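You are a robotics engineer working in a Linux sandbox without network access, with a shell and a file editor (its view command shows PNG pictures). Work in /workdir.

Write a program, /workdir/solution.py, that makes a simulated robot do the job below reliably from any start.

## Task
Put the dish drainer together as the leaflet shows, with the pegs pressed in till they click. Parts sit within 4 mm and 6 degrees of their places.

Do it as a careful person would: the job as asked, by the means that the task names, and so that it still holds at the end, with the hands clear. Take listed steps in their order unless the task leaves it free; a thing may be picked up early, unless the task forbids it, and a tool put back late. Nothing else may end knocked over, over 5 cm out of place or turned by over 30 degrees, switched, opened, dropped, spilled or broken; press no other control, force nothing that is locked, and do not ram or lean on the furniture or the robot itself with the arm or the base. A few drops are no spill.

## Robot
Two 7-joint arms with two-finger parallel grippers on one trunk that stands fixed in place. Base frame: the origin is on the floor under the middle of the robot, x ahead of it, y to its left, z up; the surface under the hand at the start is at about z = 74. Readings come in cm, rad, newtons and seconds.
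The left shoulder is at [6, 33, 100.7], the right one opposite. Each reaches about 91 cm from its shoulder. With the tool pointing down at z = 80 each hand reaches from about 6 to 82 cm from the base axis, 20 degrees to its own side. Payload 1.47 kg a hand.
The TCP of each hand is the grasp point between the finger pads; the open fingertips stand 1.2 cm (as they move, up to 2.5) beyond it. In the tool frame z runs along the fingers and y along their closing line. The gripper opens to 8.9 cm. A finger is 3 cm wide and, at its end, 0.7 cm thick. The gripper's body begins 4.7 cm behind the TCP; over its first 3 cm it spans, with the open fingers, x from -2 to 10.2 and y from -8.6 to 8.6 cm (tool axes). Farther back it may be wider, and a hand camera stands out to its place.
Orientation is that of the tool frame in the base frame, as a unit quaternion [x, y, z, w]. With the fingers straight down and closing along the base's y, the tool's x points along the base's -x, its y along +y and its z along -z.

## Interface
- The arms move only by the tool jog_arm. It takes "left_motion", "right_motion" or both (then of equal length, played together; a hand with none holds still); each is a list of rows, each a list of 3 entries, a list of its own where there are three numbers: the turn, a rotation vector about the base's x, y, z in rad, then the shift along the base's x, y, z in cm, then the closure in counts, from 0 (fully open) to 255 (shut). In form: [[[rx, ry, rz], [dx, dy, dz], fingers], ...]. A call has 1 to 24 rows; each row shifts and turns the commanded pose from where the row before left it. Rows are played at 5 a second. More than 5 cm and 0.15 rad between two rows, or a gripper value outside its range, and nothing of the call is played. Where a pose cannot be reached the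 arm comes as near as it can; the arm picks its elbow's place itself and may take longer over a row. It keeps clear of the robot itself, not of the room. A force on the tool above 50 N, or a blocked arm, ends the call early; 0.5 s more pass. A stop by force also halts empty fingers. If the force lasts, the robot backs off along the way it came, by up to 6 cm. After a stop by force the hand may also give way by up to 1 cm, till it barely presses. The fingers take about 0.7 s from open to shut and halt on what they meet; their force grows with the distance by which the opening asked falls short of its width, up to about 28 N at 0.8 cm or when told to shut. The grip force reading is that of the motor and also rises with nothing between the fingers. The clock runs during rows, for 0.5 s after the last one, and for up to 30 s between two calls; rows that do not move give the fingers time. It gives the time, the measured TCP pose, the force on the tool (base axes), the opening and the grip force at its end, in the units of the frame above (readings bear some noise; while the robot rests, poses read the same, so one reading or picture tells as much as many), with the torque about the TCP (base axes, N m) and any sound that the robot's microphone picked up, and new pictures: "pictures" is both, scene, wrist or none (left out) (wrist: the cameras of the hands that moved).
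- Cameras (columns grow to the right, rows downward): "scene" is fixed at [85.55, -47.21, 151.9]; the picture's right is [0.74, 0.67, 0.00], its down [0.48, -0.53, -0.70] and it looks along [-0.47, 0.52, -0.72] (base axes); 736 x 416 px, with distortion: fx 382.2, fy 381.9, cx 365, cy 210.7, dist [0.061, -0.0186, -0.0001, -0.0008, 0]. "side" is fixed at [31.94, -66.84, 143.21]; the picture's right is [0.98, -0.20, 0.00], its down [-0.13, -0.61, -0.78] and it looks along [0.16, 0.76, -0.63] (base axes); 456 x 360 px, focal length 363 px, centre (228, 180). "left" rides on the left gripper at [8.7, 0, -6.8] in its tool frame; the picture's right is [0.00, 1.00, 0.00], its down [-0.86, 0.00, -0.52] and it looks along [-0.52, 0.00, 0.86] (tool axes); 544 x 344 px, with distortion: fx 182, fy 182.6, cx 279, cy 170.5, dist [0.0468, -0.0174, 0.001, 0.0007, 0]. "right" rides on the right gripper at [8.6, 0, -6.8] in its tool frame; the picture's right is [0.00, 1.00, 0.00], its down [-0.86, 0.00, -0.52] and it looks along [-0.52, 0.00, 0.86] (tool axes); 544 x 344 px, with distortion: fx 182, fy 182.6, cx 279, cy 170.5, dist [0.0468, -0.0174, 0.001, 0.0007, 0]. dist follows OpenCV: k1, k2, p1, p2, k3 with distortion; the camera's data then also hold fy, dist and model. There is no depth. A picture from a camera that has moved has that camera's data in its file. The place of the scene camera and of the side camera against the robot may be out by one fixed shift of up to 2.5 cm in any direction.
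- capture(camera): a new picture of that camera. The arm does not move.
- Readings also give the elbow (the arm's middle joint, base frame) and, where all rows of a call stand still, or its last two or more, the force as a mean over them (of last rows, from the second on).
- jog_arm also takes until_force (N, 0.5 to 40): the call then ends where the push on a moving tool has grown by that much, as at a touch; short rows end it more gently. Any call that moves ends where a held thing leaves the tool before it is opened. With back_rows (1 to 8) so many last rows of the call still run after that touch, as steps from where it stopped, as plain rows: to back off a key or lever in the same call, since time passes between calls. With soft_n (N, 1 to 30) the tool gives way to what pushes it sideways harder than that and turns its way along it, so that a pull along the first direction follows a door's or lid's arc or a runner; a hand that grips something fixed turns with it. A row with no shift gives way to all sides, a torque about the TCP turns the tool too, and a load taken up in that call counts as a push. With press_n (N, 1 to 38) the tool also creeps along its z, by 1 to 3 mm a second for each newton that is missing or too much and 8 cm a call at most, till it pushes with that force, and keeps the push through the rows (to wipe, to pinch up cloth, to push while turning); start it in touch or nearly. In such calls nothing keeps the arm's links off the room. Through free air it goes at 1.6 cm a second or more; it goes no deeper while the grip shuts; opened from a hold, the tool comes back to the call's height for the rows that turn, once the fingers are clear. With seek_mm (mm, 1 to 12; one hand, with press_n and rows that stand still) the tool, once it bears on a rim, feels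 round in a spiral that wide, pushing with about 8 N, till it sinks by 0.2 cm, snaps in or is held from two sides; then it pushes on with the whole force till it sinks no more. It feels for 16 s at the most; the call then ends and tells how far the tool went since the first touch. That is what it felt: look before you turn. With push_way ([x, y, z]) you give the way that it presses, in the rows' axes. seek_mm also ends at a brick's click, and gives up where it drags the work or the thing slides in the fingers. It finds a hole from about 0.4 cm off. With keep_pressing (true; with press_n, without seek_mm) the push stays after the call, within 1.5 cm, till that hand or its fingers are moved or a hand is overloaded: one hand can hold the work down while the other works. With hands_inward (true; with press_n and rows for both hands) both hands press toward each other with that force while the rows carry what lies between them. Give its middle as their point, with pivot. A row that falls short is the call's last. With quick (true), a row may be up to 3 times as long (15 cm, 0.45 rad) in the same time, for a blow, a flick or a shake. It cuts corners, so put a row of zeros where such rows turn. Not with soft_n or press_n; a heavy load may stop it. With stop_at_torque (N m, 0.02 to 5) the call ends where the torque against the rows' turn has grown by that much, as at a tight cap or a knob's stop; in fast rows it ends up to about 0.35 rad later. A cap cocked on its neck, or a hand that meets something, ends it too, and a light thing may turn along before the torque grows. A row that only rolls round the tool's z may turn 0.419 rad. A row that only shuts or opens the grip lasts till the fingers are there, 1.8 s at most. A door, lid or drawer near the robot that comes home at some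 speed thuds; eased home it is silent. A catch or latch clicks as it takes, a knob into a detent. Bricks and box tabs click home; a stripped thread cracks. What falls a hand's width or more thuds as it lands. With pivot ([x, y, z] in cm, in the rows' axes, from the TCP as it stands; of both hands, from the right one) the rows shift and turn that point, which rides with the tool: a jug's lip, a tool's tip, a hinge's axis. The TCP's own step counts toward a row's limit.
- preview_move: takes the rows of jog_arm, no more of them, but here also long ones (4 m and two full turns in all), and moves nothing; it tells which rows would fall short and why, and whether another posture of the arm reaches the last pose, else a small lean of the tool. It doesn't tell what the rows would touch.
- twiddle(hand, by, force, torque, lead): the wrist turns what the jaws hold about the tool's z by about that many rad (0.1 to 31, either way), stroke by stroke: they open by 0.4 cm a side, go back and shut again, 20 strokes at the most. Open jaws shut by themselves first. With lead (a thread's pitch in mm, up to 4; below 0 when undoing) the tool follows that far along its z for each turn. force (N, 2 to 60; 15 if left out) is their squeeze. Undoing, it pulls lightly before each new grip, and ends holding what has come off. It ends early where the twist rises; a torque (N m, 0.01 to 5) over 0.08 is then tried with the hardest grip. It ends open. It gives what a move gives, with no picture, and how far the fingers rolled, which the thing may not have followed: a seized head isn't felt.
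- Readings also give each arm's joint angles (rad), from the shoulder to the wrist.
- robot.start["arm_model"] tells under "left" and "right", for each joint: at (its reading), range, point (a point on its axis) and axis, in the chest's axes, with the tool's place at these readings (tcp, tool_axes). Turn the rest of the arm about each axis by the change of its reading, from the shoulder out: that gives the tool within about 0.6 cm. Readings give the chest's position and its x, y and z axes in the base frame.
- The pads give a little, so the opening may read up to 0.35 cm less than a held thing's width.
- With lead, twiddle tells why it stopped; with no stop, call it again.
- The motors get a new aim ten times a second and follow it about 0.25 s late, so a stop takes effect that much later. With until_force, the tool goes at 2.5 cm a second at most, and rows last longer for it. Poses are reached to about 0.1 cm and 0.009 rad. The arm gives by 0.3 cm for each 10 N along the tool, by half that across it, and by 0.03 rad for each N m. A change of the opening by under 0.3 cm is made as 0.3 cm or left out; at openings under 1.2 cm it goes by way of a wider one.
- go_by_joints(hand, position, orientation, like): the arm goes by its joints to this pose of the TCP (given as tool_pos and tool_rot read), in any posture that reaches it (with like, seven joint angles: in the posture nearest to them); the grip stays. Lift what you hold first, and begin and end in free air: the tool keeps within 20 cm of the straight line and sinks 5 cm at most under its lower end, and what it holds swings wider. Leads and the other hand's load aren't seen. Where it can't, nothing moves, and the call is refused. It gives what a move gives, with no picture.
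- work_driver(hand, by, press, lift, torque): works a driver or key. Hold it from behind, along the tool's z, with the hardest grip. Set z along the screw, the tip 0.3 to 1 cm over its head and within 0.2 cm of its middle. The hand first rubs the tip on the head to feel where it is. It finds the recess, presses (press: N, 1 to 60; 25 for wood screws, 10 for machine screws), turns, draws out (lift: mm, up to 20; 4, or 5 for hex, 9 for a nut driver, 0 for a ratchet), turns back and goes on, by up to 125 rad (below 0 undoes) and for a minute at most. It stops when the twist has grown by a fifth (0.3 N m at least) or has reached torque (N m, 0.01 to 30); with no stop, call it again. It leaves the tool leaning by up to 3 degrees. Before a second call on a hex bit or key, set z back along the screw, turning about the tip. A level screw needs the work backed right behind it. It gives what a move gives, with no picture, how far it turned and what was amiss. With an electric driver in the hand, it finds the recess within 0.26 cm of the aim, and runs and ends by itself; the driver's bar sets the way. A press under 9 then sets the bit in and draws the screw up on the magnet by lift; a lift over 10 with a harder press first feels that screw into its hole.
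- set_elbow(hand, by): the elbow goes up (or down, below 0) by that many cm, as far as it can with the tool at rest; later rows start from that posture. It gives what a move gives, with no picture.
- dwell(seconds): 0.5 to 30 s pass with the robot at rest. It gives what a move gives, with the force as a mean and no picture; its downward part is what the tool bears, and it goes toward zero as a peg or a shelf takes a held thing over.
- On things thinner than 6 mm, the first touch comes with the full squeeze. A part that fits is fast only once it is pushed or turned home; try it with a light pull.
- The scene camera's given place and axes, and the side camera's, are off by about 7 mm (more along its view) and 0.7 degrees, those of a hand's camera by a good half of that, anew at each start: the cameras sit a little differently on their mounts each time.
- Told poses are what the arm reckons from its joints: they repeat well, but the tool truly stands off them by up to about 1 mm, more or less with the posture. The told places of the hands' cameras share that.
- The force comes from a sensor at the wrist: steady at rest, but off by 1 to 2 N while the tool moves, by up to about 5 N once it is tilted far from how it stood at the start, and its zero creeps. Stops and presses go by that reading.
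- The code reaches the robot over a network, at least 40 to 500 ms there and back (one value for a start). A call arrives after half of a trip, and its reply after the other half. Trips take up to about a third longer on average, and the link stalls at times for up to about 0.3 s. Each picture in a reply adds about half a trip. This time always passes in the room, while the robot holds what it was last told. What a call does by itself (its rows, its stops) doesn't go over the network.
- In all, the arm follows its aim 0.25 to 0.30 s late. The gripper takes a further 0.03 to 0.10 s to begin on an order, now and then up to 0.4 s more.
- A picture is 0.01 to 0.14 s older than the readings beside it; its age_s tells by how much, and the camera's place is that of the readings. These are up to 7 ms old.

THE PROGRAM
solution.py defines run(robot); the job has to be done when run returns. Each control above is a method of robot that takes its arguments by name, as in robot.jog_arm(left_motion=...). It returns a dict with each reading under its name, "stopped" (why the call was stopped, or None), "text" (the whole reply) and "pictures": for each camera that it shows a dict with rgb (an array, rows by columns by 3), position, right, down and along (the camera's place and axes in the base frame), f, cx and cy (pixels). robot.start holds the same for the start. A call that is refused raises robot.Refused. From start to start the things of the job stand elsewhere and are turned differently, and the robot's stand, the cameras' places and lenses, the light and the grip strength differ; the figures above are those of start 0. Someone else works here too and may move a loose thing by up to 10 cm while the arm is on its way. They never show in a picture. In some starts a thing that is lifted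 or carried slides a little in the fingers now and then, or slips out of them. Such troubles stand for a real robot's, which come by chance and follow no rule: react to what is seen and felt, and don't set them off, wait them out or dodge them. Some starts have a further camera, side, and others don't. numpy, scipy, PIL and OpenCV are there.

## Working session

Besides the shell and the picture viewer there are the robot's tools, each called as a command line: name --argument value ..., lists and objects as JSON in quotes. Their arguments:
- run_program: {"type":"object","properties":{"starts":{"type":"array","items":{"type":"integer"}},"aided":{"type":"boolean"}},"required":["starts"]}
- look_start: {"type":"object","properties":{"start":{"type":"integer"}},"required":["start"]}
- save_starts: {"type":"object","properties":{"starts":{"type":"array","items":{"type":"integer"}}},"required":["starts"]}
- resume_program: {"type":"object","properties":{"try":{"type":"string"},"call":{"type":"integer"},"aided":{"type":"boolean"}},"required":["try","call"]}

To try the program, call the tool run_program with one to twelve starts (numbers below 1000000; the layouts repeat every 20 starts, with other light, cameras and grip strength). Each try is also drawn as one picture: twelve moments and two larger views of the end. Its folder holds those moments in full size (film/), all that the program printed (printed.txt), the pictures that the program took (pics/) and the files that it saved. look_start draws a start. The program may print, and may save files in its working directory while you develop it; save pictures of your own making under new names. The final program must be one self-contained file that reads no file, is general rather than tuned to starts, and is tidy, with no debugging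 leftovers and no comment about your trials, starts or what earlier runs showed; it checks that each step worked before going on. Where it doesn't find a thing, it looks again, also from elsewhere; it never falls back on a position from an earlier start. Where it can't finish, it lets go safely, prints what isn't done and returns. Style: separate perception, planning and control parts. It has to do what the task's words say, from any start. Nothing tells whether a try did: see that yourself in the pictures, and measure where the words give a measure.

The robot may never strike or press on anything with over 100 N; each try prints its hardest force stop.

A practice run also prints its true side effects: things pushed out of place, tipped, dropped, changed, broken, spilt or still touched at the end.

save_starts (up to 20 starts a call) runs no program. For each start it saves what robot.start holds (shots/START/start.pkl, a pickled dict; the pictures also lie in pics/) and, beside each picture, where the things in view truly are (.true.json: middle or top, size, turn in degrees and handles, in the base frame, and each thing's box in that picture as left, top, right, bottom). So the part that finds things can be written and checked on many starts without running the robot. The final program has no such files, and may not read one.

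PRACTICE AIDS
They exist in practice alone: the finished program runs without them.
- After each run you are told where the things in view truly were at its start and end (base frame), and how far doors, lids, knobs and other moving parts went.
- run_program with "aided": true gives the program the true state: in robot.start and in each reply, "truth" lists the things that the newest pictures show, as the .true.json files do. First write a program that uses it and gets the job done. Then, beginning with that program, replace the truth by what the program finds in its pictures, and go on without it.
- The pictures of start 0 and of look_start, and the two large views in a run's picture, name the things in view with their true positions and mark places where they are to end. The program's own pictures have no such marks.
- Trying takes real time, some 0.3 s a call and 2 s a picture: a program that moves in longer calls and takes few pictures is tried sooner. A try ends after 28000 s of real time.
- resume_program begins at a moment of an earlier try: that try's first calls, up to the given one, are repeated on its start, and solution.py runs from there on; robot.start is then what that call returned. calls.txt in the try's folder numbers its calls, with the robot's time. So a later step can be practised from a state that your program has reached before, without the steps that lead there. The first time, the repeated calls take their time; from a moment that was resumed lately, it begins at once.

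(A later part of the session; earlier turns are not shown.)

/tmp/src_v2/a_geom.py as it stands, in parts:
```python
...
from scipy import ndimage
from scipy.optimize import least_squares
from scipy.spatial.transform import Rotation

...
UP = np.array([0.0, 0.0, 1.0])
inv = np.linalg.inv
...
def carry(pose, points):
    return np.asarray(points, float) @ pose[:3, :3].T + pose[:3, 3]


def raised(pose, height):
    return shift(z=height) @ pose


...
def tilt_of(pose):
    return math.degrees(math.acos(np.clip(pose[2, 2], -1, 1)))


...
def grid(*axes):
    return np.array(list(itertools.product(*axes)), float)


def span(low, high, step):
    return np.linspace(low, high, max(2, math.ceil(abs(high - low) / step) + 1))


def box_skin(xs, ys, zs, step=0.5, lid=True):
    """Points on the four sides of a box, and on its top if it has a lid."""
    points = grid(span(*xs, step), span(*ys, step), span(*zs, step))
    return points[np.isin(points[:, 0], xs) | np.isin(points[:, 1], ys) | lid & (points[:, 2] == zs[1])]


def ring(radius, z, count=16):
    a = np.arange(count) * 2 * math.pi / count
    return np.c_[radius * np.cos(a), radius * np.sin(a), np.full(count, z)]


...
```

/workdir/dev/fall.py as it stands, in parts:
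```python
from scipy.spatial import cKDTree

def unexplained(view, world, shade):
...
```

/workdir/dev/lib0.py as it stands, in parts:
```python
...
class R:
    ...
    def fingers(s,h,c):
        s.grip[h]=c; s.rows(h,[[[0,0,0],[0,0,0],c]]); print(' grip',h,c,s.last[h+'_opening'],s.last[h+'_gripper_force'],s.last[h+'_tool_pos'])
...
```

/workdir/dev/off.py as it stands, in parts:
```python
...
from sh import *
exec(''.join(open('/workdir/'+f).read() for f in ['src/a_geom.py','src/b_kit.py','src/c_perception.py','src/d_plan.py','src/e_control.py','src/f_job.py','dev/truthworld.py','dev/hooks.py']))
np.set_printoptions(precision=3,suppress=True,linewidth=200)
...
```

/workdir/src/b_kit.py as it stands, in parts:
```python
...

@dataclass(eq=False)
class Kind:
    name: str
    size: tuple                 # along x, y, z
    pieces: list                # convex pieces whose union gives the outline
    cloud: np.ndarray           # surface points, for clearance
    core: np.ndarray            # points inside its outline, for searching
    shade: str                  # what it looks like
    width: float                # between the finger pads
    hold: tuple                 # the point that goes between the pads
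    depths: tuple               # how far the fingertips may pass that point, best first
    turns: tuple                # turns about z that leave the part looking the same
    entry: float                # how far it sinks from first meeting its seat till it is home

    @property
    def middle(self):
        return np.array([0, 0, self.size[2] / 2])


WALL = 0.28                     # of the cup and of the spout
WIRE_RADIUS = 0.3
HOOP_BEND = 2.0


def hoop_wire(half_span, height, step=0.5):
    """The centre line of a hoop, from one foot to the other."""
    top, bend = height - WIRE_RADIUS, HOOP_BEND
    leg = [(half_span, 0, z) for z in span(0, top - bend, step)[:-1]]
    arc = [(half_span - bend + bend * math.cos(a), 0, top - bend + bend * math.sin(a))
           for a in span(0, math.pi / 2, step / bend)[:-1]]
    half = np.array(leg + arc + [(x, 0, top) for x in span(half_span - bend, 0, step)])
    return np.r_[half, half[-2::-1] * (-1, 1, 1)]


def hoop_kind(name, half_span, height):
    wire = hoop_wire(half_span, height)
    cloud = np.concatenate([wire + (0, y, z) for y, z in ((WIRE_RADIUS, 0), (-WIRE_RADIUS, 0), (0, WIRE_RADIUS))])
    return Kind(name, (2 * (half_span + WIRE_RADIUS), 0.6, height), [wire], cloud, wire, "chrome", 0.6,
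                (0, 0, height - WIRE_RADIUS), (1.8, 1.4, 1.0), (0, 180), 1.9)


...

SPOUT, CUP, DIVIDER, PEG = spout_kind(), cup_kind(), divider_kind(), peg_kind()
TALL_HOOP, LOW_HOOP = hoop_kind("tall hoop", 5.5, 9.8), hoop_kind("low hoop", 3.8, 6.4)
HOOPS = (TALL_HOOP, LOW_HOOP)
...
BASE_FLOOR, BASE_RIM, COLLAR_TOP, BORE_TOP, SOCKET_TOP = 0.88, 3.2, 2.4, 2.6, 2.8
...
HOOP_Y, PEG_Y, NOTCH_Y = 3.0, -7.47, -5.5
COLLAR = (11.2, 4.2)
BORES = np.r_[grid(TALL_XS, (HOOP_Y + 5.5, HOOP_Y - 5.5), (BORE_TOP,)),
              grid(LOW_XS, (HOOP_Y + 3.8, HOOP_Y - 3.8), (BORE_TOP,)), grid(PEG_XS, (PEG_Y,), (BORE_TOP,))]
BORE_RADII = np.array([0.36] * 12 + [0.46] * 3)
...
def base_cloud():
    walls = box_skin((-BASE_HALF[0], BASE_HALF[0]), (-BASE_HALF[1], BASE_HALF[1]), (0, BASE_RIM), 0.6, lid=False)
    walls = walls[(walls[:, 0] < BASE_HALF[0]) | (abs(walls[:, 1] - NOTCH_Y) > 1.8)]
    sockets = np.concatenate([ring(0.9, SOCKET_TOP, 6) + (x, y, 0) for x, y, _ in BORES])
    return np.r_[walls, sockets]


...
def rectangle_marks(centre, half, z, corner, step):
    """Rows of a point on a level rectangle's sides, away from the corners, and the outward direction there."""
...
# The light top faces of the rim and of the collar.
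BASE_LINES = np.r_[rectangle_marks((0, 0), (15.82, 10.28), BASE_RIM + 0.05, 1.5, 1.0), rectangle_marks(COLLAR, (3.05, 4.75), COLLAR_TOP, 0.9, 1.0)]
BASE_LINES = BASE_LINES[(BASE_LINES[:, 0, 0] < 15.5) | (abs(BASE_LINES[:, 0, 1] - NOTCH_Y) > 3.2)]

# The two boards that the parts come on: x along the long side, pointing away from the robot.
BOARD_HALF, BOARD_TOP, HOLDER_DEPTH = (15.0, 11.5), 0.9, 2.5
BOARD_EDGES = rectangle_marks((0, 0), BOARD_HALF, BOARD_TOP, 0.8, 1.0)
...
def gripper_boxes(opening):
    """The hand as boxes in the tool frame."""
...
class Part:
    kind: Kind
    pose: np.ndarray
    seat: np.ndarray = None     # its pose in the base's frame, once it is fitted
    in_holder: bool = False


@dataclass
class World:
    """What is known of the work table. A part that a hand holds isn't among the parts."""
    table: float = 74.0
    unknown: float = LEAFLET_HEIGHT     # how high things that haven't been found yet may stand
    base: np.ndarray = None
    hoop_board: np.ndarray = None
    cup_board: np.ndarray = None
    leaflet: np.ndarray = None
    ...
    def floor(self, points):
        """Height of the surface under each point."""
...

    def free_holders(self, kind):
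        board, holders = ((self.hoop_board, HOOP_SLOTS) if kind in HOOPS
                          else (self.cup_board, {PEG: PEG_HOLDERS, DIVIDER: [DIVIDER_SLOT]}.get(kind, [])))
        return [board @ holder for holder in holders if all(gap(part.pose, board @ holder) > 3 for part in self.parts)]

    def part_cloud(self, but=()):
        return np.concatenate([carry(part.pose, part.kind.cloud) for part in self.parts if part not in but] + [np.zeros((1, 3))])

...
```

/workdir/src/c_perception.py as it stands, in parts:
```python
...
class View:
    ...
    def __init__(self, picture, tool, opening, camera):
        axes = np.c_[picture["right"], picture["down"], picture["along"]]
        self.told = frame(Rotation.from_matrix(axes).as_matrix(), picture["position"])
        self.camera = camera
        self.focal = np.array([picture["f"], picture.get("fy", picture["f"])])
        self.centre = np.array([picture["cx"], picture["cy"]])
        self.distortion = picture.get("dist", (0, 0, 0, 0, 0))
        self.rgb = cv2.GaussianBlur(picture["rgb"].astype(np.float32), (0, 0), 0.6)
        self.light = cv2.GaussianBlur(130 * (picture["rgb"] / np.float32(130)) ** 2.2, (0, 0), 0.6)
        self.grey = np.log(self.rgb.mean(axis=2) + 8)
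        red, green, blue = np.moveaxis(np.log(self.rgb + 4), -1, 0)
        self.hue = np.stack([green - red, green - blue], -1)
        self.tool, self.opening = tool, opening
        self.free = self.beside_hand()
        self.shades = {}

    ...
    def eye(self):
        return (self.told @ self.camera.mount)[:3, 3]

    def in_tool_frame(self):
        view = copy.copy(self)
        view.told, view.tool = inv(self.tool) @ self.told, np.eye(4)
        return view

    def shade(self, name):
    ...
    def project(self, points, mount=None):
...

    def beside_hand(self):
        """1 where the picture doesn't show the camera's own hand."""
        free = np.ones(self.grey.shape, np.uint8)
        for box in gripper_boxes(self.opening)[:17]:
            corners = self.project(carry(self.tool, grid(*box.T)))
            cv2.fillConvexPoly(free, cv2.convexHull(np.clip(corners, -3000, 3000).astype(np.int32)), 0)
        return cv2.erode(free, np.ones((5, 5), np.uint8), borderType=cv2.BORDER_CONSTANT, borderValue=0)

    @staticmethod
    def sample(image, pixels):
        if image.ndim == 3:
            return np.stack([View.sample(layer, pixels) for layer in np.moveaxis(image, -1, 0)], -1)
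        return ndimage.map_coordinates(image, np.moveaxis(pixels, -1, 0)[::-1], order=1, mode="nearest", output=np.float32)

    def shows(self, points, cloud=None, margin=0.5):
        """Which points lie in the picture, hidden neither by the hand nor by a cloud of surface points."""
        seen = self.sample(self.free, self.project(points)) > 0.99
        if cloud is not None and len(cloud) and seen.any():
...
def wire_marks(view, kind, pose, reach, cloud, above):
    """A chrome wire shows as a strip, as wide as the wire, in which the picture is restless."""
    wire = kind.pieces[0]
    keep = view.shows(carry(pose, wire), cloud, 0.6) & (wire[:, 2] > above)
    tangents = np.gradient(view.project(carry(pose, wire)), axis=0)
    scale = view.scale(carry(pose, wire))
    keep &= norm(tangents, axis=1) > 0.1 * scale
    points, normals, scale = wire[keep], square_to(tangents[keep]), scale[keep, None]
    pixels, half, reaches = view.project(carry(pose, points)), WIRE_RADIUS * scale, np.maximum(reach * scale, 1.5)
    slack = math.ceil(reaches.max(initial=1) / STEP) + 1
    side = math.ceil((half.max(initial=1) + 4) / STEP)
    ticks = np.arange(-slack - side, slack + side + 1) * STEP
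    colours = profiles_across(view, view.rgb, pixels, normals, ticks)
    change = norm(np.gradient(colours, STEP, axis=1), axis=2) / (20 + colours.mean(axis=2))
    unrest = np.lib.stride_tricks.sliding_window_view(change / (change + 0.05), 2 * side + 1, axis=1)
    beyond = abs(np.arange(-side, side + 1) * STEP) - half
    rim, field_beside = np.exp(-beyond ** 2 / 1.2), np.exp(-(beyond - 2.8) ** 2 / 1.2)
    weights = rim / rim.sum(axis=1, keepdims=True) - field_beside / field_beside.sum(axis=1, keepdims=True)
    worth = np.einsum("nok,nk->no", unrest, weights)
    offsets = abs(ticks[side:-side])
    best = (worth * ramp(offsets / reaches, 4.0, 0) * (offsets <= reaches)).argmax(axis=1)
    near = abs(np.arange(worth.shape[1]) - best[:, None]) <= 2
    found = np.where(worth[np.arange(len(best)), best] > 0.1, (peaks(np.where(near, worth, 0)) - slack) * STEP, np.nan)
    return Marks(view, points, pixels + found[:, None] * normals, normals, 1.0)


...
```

View /tmp/a.png

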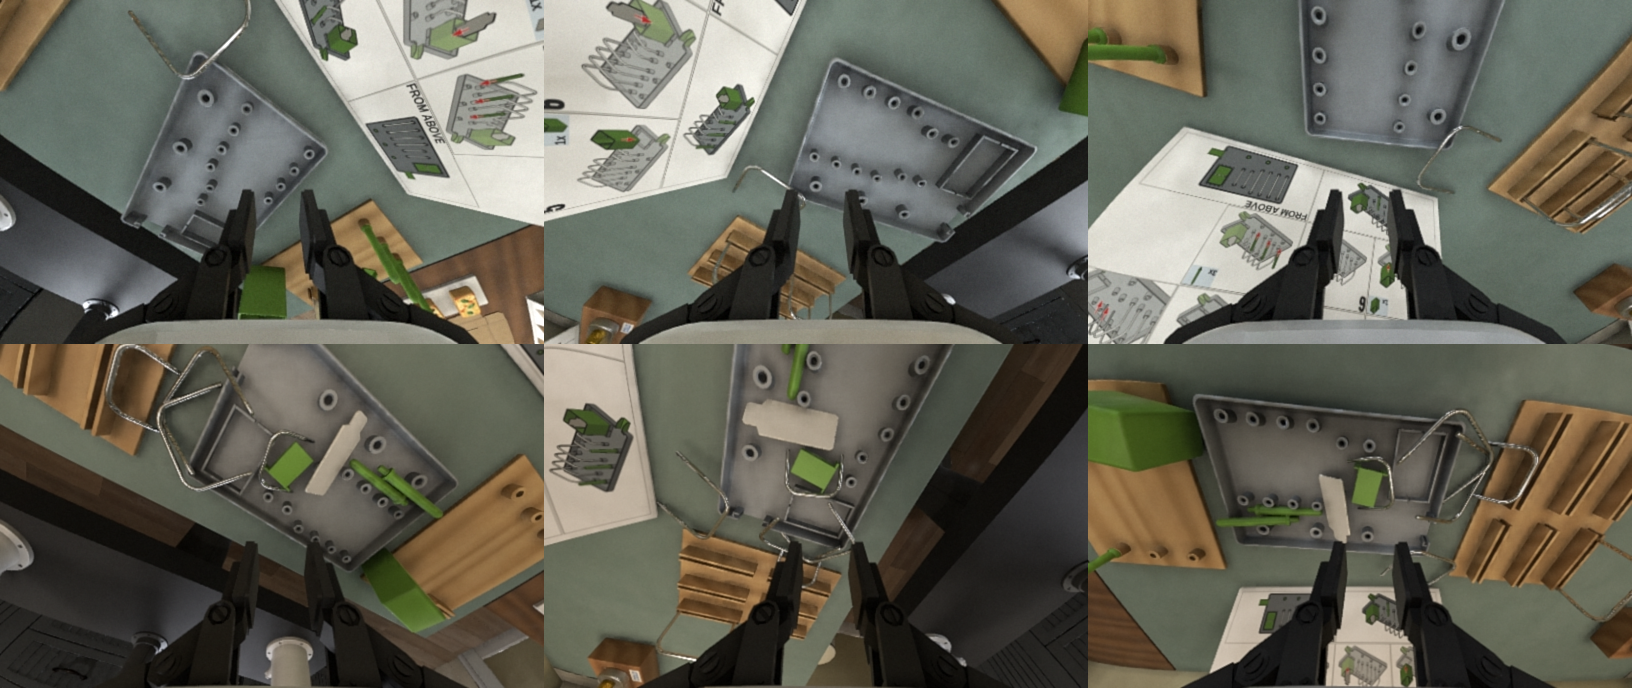

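```bash
cd /workdir; python3 - <<'E'
def sub(s,a,b,n=1):
    assert s.count(a)>=1,a
    return s.replace(a,b) if n==0 else s.replace(a,b,n)
def between(s,a,b,new):
    i=s.index(a); j=s.index(b,i); return s[:i]+new+s[j:]

s=open('src/a_geom.py').read()
s=sub(s,"from scipy.optimize import least_squares\n","from scipy.spatial import cKDTree\n")
s+='''
'''
s=s.rstrip('\n')+'''


def distances(points, cloud):
    """Distance of each point from the nearest point of a cloud."""
    return cKDTree(cloud).query(points)[0]
'''+'\n'
open('src/a_geom.py','w').write(s)

s=open('src/b_kit.py').read()
s=between(s,"@dataclass(eq=False)\nclass Kind","SPOUT, CUP, DIVIDER, PEG =",'''@dataclass(eq=False)
class Kind:
    name: str
    shade: str                  # what it looks like
    size: tuple                 # along x, y, z
    pieces: list                # convex pieces whose union gives the outline
    cloud: np.ndarray           # surface points, for clearance
    core: np.ndarray            # points within the outline, for searching
    turns: tuple                # turns about z that leave the part looking the same
    entry: float                # how far it sinks from first meeting its seat till it is home
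    hold: tuple                 # the point that goes between the pads for fitting it
    width: float                # between the pads there
    depths: tuple               # how far the fingertips may pass that point, best first
    pinches: list               # (point, axis, width) wherever it can be gripped; the pads close along the axis,
    rod: bool = False           # or across it if the part is a round rod

    @property
    def middle(self):
        return np.array([0, 0, self.size[2] / 2])


WALL = 0.28                     # of the cup and of the spout
WIRE_RADIUS = 0.3
HOOP_BEND = 2.0


def pinches(xs, ys, zs, axis, width):
    return [(point, np.eye(3)["xyz".index(axis)], width) for point in grid(xs, ys, zs)]


def prism(outline_xz, y_low, y_high):
    return np.array([(x, y, z) for x, z in outline_xz for y in (y_low, y_high)], float)


def hoop_kind(name, half_span, height):
    top, bend = height - WIRE_RADIUS, HOOP_BEND
    leg = [(half_span, 0, z) for z in span(0, top - bend, 0.5)[:-1]]
    arc = [(half_span - bend + bend * math.cos(a), 0, top - bend + bend * math.sin(a)) for a in span(0, math.pi / 2, 0.25)[:-1]]
    half = np.array(leg + arc + [(x, 0, top) for x in span(half_span - bend, 0, 0.5)])
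    wire = np.r_[half, half[-2::-1] * (-1, 1, 1)]
    straight_bar = half_span - bend - 1.0
    return Kind(name, "chrome", (2 * (half_span + WIRE_RADIUS), 0.6, height), [wire],
                cloud=np.concatenate([wire + (0, y, z) for y, z in ((WIRE_RADIUS, 0), (-WIRE_RADIUS, 0), (0, WIRE_RADIUS))]),
                core=wire, turns=(0, 180), entry=1.9, hold=(0, 0, top), width=0.6, depths=(1.8, 1.4, 1.0), rod=True,
                pinches=(pinches((-half_span, half_span), (0,), span(0.6, top - bend - 1.0, 1.2), "z", 0.6)
                         + pinches(span(-straight_bar, straight_bar, 1.3), (0,), (top,), "x", 0.6)))


def spout_kind():
    wall = [(-2.7, 0), (2.7, 0), (2.7, 0.9), (0.2, 2.05), (-2.7, 2.05)]
    ear = [(-2.7, 0), (-2.35, 0), (-2.35, 2.05), (-2.7, 2.05)]
    pieces = [grid((-2.7, 2.7), (-1.7, 1.7), (0, 0.3)), prism(wall, 1.4, 1.7), prism(wall, -1.7, -1.4),
              prism(ear, 1.4, 2.4), prism(ear, -2.4, -1.4)]
    cloud = grid(span(-2.7, 2.7, 0.45), span(-1.7, 1.7, 0.45), span(0, 2.1, 0.45))
    cloud = cloud[((abs(cloud[:, 1]) == 1.7) | (cloud[:, 2] == 0)) & (cloud[:, 2] < 2.35 - 0.46 * cloud[:, 0])]
    core = grid(span(-2.4, 2.4, 0.6), span(-1.4, 1.4, 0.7), (0.3, 1.0, 1.7))
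    return Kind("spout", "green", (5.4, 4.8, 2.2), pieces, cloud=np.r_[cloud, grid((-2.7, -2.4), (-2.4, 2.4), span(0, 2.1, 0.45))],
                core=np.r_[core[core[:, 2] < 2.0 - 0.46 * core[:, 0]], grid((-2.5,), (-2.1, 2.1), (0.3, 1.0, 1.7))],
                turns=(0,), entry=2.3, hold=(0.3, 0, 1.3), width=3.4, depths=(1.0, 0.6, 0.2),
                pinches=(pinches((-0.4, 0.4, 1.2), (0,), (0.6, 1.2), "y", 3.4) + pinches((-0.4, 0.4, 1.2), (-1.55, 1.55), (1.3,), "y", WALL)
                         + pinches((0,), (0,), (0.3,), "x", 5.4) + pinches((-1.2,), (-1.4, 1.4), (1.03,), "z", 2.05)
                         + pinches((-2.0, 2.0), (0,), (0.15,), "z", WALL)))


def cup_kind():
    corner = 0.6
    outline = np.concatenate([ring(corner, 0)[np.arange(4 * k, 4 * k + 5) % 16] + (sx * (4.5 - corner), sy * (2.8 - corner), 0)
                              for k, (sx, sy) in enumerate(((1, 1), (-1, 1), (-1, -1), (1, -1)))])
    return Kind("cup", "green", (9.0, 5.6, 9.5), [np.r_[outline, outline + 9.45 * UP]],
                cloud=box_skin((-4.5, 4.5), (-2.8, 2.8), (9.5, 0)), core=box_skin((-4.1, 4.1), (-2.4, 2.4), (0.4, 9.1), 1.0),
                turns=(0, 180), entry=1.6, hold=(0, 0, 7.8), width=5.6, depths=(1.6, 0.8),
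                pinches=(pinches((-2.5, 0, 2.5), (0,), (1.7, 4.75, 7.8), "y", 5.6)
                         + pinches((-4.36, 4.36), (-0.6, 0, 0.6), (8.9,), "x", WALL) + pinches((-2.3, 2.3), (-2.66, 2.66), (8.9,), "y", WALL)))


def divider_kind():
    plate = [(-2.38, 0), (2.38, 0), (2.38, 8.9), (1.35, 9.45), (-1.35, 9.45), (-2.38, 8.9)]
    tab = [(-1.35, 8.0), (1.35, 8.0), (1.35, 10.85), (1.0, 11.15), (-1.0, 11.15), (-1.35, 10.85)]
    return Kind("divider", "cream", (4.8, 0.3, 11.2), [prism(plate, -0.15, 0.15), prism(tab, -0.15, 0.15)],
                cloud=np.r_[box_skin((-2.4, 2.4), (-0.15, 0.15), (0, 9.0)), box_skin((-1.4, 1.4), (-0.15, 0.15), (9.0, 11.2))],
                core=np.r_[grid(span(-2.1, 2.1, 0.7), (0,), span(0.3, 8.7, 0.7)), grid(span(-1, 1, 0.7), (0,), (9.4, 10.1, 10.8))],
                turns=(0, 180), entry=9.2, hold=(0, 0, 10.3), width=0.3, depths=(1.3, 0.7, 0.3),
                pinches=(pinches((0,), (0,), span(0.8, 8.0, 1.2), "x", 4.76) + pinches((0,), (0,), (11.0,), "x", 2.7)
                         + pinches((-1.5, 1.5), (0,), (1.0, 4.5, 8.0), "y", 0.3) + pinches((0,), (0,), (0.9, 10.3), "y", 0.3)))


def peg_kind():
    pieces = [np.r_[ring(0.3, 0), ring(0.4, 0.15), ring(0.4, 1.7)],
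              np.r_[ring(0.95, 1.6), ring(0.95, 1.85), ring(0.65, 2.3)],
              np.r_[ring(0.66, 1.7), ring(0.6, 10.8), ring(0.45, 11.2), ring(0.2, 11.4)]]
    return Kind("peg", "green", (1.9, 1.9, 11.4), pieces,
                cloud=np.concatenate([ring(0.65 if z > 1.5 else 0.4, z, 6) for z in span(0, 11.4, 0.6)] + [ring(0.95, 1.7, 10)]),
                core=np.concatenate([grid((0,), (0,), span(0.2, 11.2, 0.5)), ring(0.7, 1.8, 4)] + [ring(0.35, z, 3) for z in span(2.5, 10.5, 1)]),
                turns=tuple(range(0, 360, 30)), entry=1.6, hold=(0, 0, 9.7), width=1.25, depths=(1.4,), rod=True,
                pinches=pinches((0,), (0,), span(4.0, 10.4, 1.1), "z", 1.25))


''')
s=sub(s,'''BASE_LINES = np.r_[rectangle_marks((0, 0), (15.82, 10.28), BASE_RIM + 0.05, 1.5, 1.0), rectangle_marks(COLLAR, (3.05, 4.75), COLLAR_TOP, 0.9, 1.0)]
BASE_LINES = BASE_LINES[(BASE_LINES[:, 0, 0] < 15.5) | (abs(BASE_LINES[:, 0, 1] - NOTCH_Y) > 3.2)]
''','''RIM_LINE, COLLAR_LINE = ((0, 0), (15.82, 10.28), BASE_RIM + 0.05), (COLLAR, (3.05, 4.75), COLLAR_TOP)
BASE_LINES = np.r_[rectangle_marks(*RIM_LINE, 1.5, 1.0), rectangle_marks(*COLLAR_LINE, 0.9, 1.0)]
BASE_LINES = BASE_LINES[(BASE_LINES[:, 0, 0] < 15.5) | (abs(BASE_LINES[:, 0, 1] - NOTCH_Y) > 3.2)]
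BASE_GLINTS = np.concatenate([rectangle_marks(*line, 0.2, 0.3)[:, 0] for line in (RIM_LINE, COLLAR_LINE)]
                             + [ring(radius + 0.2, 0.1, 10) + bore for bore, radius in zip(BORES, BORE_RADII)])
''')
s=sub(s,'''    sockets = np.concatenate([ring(0.9, SOCKET_TOP, 6) + (x, y, 0) for x, y, _ in BORES])
    return np.r_[walls, sockets]
''','''    sockets = [ring(radius + 0.4, z, 8) + (x, y, 0) for (x, y, _), radius in zip(BORES, BORE_RADII) for z in (1.8, SOCKET_TOP)]
    collar = box_skin((-3.15, 3.15), (-4.85, 4.85), (1.6, COLLAR_TOP), 0.6, lid=False) + (*COLLAR, 0)
    return np.concatenate([walls, collar] + sockets)
''')
s=sub(s,'''@dataclass(eq=False)
class Part:''','''def hand_cloud(opening):
    """Points on the hand's surface in the tool frame, close together on the fingers."""
    return np.concatenate([box_skin(*box.T, 0.6 if box[1, 2] > -2 else 1.5) for box in gripper_boxes(opening)])


@dataclass(eq=False)
class Part:''')
s=sub(s,'''    in_holder: bool = False
''','''    in_holder: bool = False

    @property
    def centre(self):
        return carry(self.pose, self.kind.middle)

    @property
    def astray(self):
        """True for a loose part that doesn't stand as it was laid out."""
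        return self.seat is None and not self.in_holder and (self.kind not in (CUP, SPOUT) or tilt_of(self.pose) > 30)
''')
s=between(s,"    def free_holders","    def part_cloud",'''    def rested(self, kind, pose):
        """The pose, raised if the part would else reach into the surface under it."""
        points = carry(pose, kind.cloud)
        return raised(pose, np.clip(np.sort(self.floor(points) - points[:, 2])[-4], 0, 0.3))

    def lookalikes(self, kind, but=()):
        """Points on the known things that could be taken for a part of this kind."""
        things = [(part.pose, part.kind.cloud) for part in self.parts if part.kind.shade == kind.shade and part not in but]
        things += [(self.base, BASE_GLINTS)] if kind in HOOPS else []
        return np.concatenate([carry(pose, cloud) for pose, cloud in things] + [np.zeros((0, 3))])

''')
s=sub(s,"BOARD_HALF, BOARD_TOP, HOLDER_DEPTH = (15.0, 11.5), 0.9, 2.5","BOARD_HALF, BOARD_TOP = (15.0, 11.5), 0.9")
open('src/b_kit.py','w').write(s)

s=open('src/c_perception.py').read()
s=sub(s,'''        self.tool, self.opening = tool, opening
        self.free = self.beside_hand()
''','''        self.tool = tool
        self.free = np.pad(np.ones(np.array(self.grey.shape) - 4, np.uint8), 2)     # 1 where the picture is of use
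        self.free = self.without_hand(tool, gripper_boxes(opening)[:17]).free
''')
s=sub(s,'''    def in_tool_frame(self):
        view = copy.copy(self)
        view.told, view.tool = inv(self.tool) @ self.told, np.eye(4)
        return view
''','''    def moved(self, change):
        view = copy.copy(self)
        view.told = change @ self.told
        return view

    def without_hand(self, tool, boxes):
        view, covered = copy.copy(self), np.zeros_like(self.free)
        for box in boxes:
            corners = self.project(carry(tool, grid(*box.T)))
            cv2.fillConvexPoly(covered, cv2.convexHull(np.clip(corners, -3000, 3000).astype(np.int32)), 1)
        view.free = self.free * (1 - cv2.dilate(covered, np.ones((5, 5), np.uint8)))
        return view

    def without(self, points):
        """The view with the things at these points left out."""
        view = copy.copy(self)
        view.free = self.free.copy()
        for (u, v), scale in zip(np.clip(self.project(points), -3000, 3000), self.scale(points)):
            cv2.circle(view.free, (round(u), round(v)), math.ceil(min(0.33 * scale, 12)), 0, -1)
        return view
''')
s=between(s,"    def beside_hand","    @staticmethod\n    def sample","")
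s=sub(s,'''    worth = np.einsum("nok,nk->no", unrest, weights)
''','''    worth = np.einsum("nok,nk->no", unrest, weights) * view.sample(view.free, pixels[:, None] + ticks[side:-side, None] * normals[:, None])
''')
open('src/c_perception.py','w').write(s)
E
sed -n '/^def likelier/,/^# -.*searching/p' src/c_perception.py | head -5; grep -n "held" runs/010_start5/log.txt | cut -c1-260 | sed -n 4,30p
```

```text
def likelier(expected, *others):
    """The fit near the expected pose, unless another one is clearly better."""
    best = max(others, key=lambda fit: fit.matched * fit.share)
    return best if best.matched * best.share > 1.4 * expected.matched * expected.share + 3 else expected

68: held lift 0.56 prior T d=[ 0.07 -0.01  0.06] yaw=0.5 tilt=0/0.1 | 29/37 [ 0.04 -0.01 -0.02] [ 0.3 -0.2] | 25/33 [ 0.44 -0.21  0.04] [-1.9 -2.6] -> T d=[0.03 0.   0.08] yaw=0.5 tilt=0/0.4
70: held hover 0.56 prior T d=[0.01 0.21 0.18] yaw=0.3 tilt=3/0.3 | 32/35 [ 0.13  0.16 -0.01] [ 2.  -1.1] | 30/34 [ 0.26  0.16 -0.03] [ 1.8 -2.6] -> T d=[-0.12  0.05  0.19] yaw=0.7 tilt=3/2.4
72: held near 0.56 prior T d=[-0.18  0.11  0.24] yaw=0.1 tilt=2/0.2 | 18/26 [ 0.05  0.06 -0.01] [ 0.9 -0.4] | 17/35 [ 0.45 -0.01 -0.05] [-0.8 -4.2] -> T d=[-0.23  0.05  0.25] yaw=0.2 tilt=2/1.1
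82: held lift 0.56 prior T d=[ 0.09  0.04 -0.03] yaw=-0.5 tilt=0/0.2 | 34/37 [ 0.03 -0.   -0.01] [ 0.1 -0.1] | 31/37 [ 0.36 -0.19  0.12] [-1.7 -1.8] -> T d=[ 0.06  0.05 -0.02] yaw=-0.4 tilt=0/0.3
84: held hover 0.56 prior T d=[-0.04  0.04  0.01] yaw=-0.3 tilt=0/0.2 | 32/33 [ 0.03  0.04 -0.01] [ 0.3 -0. ] | 32/33 [ 0.    0.07 -0.1 ] [0.3 0.1] -> T d=[-0.07  0.01  0.02] yaw=-0.3 tilt=0/0.3
86: held near 0.56 prior T d=[-0.03 -0.1   0.5 ] yaw=0.2 tilt=1/0.5 BAD | 25/25 [-0.02 -0.06 -0.01] [-0.1 -0.1] | 26/26 [-0.03 -0.08  0.22] [0.5 0.3] -> T d=[-0.01 -0.04  0.5 ] yaw=0.3 tilt=1/0.5 BAD
96: held lift 0.56 prior T d=[-0.08 -0.06  0.  ] yaw=0.3 tilt=0/0.2 | 29/32 [-0.02 -0.05 -0.  ] [-0.4  0.1] | 26/34 [ 0.2  -0.14  0.02] [-1.5 -2.2] -> T d=[-0.06 -0.01  0.  ] yaw=0.3 tilt=0/0.2
98: held hover 0.56 prior T d=[-0.09  0.08 -0.02] yaw=0.2 tilt=0/0.2 | 32/37 [-0.   -0.01  0.  ] [ 0.2 -0.3] | 32/37 [ 0.11 -0.07  0.19] [ 0.3 -1.1] -> T d=[-0.09  0.09 -0.02] yaw=0.3 tilt=0/0.4
100: held near 0.56 prior T d=[-0.05  0.05  0.06] yaw=-0.0 tilt=0/0.4 | 33/37 [ 0.02  0.01 -0.  ] [0.2 0. ] | 33/37 [ 0.23 -0.13  0.18] [-0.7 -0.6] -> T d=[-0.07  0.04  0.06] yaw=-0.0 tilt=0/0.4
110: held lift 0.56 prior T d=[ 0.03 -0.02  0.07] yaw=0.5 tilt=1/0.1 | 28/28 [-0.03 -0.06 -0.  ] [-0.5  0.2] | 25/28 [ 0.14 -0.15 -0.11] [-2.  -1.2] -> T d=[0.05 0.04 0.07] yaw=0.4 tilt=1/0.5
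112: held hover 0.56 prior T d=[ 0.01 -0.06  0.1 ] yaw=0.2 tilt=0/0.0 | 31/37 [-0.   -0.    0.01] [ 0.  -0.2] | 31/37 [ 0.12 -0.1   0.35] [ 0.2 -0.3] -> T d=[ 0.02 -0.05  0.09] yaw=0.3 tilt=0/0.2
114: held near 0.56 prior T d=[-0.01  0.03  0.07] yaw=-0.0 tilt=0/0.4 | 31/35 [-0.01 -0.02  0.  ] [-0.1 -0. ] | 33/37 [ 0.12 -0.09  0.24] [ 0.  -0.5] -> T d=[-0.    0.04  0.07] yaw=0.1 tilt=0/0.4
124: held lift 0.56 prior T d=[0.08 0.02 0.05] yaw=0.0 tilt=0/0.1 | 22/26 [-0.02 -0.    0.01] [-0.3  0.2] | 15/25 [ 0.26 -0.33  0.01] [-6.8  2.6] -> T d=[0.1  0.02 0.04] yaw=-0.0 tilt=0/0.3
126: held hover 0.56 prior T d=[-0.04  0.01  0.04] yaw=0.2 tilt=0/0.2 | 20/24 [-0.   -0.01  0.  ] [ 0.1 -0.1] | 19/24 [ 0.1   0.04 -0.12] [-0.3 -4.3] -> T d=[-0.03  0.02  0.04] yaw=0.3 tilt=0/0.2
128: held near 0.56 prior T d=[ 0.04  0.02 -0.01] yaw=-0.1 tilt=0/0.3 | 22/26 [0.   0.03 0.01] [0.2 0.1] | 20/26 [ 0.22 -0.01 -0.13] [-1.7 -2.2] -> T d=[ 0.04 -0.01 -0.02] yaw=-0.2 tilt=0/0.3
139: held lift 0.56 prior T d=[ 0.08 -0.06 -0.07] yaw=0.2 tilt=0/0.1 | 17/23 [ 0.   -0.02 -0.01] [-0.2  0.1] | 17/19 [ 0.17 -0.05 -0.22] [-1.6 -2. ] -> T d=[ 0.08 -0.04 -0.06] yaw=0.2 tilt=0/0.2
141:  STOP 269 hover stopped in row 7 (left hand): the held thing left the tool; the commanded pose is now the measured one 0.0 4.6 [46.74, 18.34, 94.77] [24.06, -52.0, 108.03]
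```

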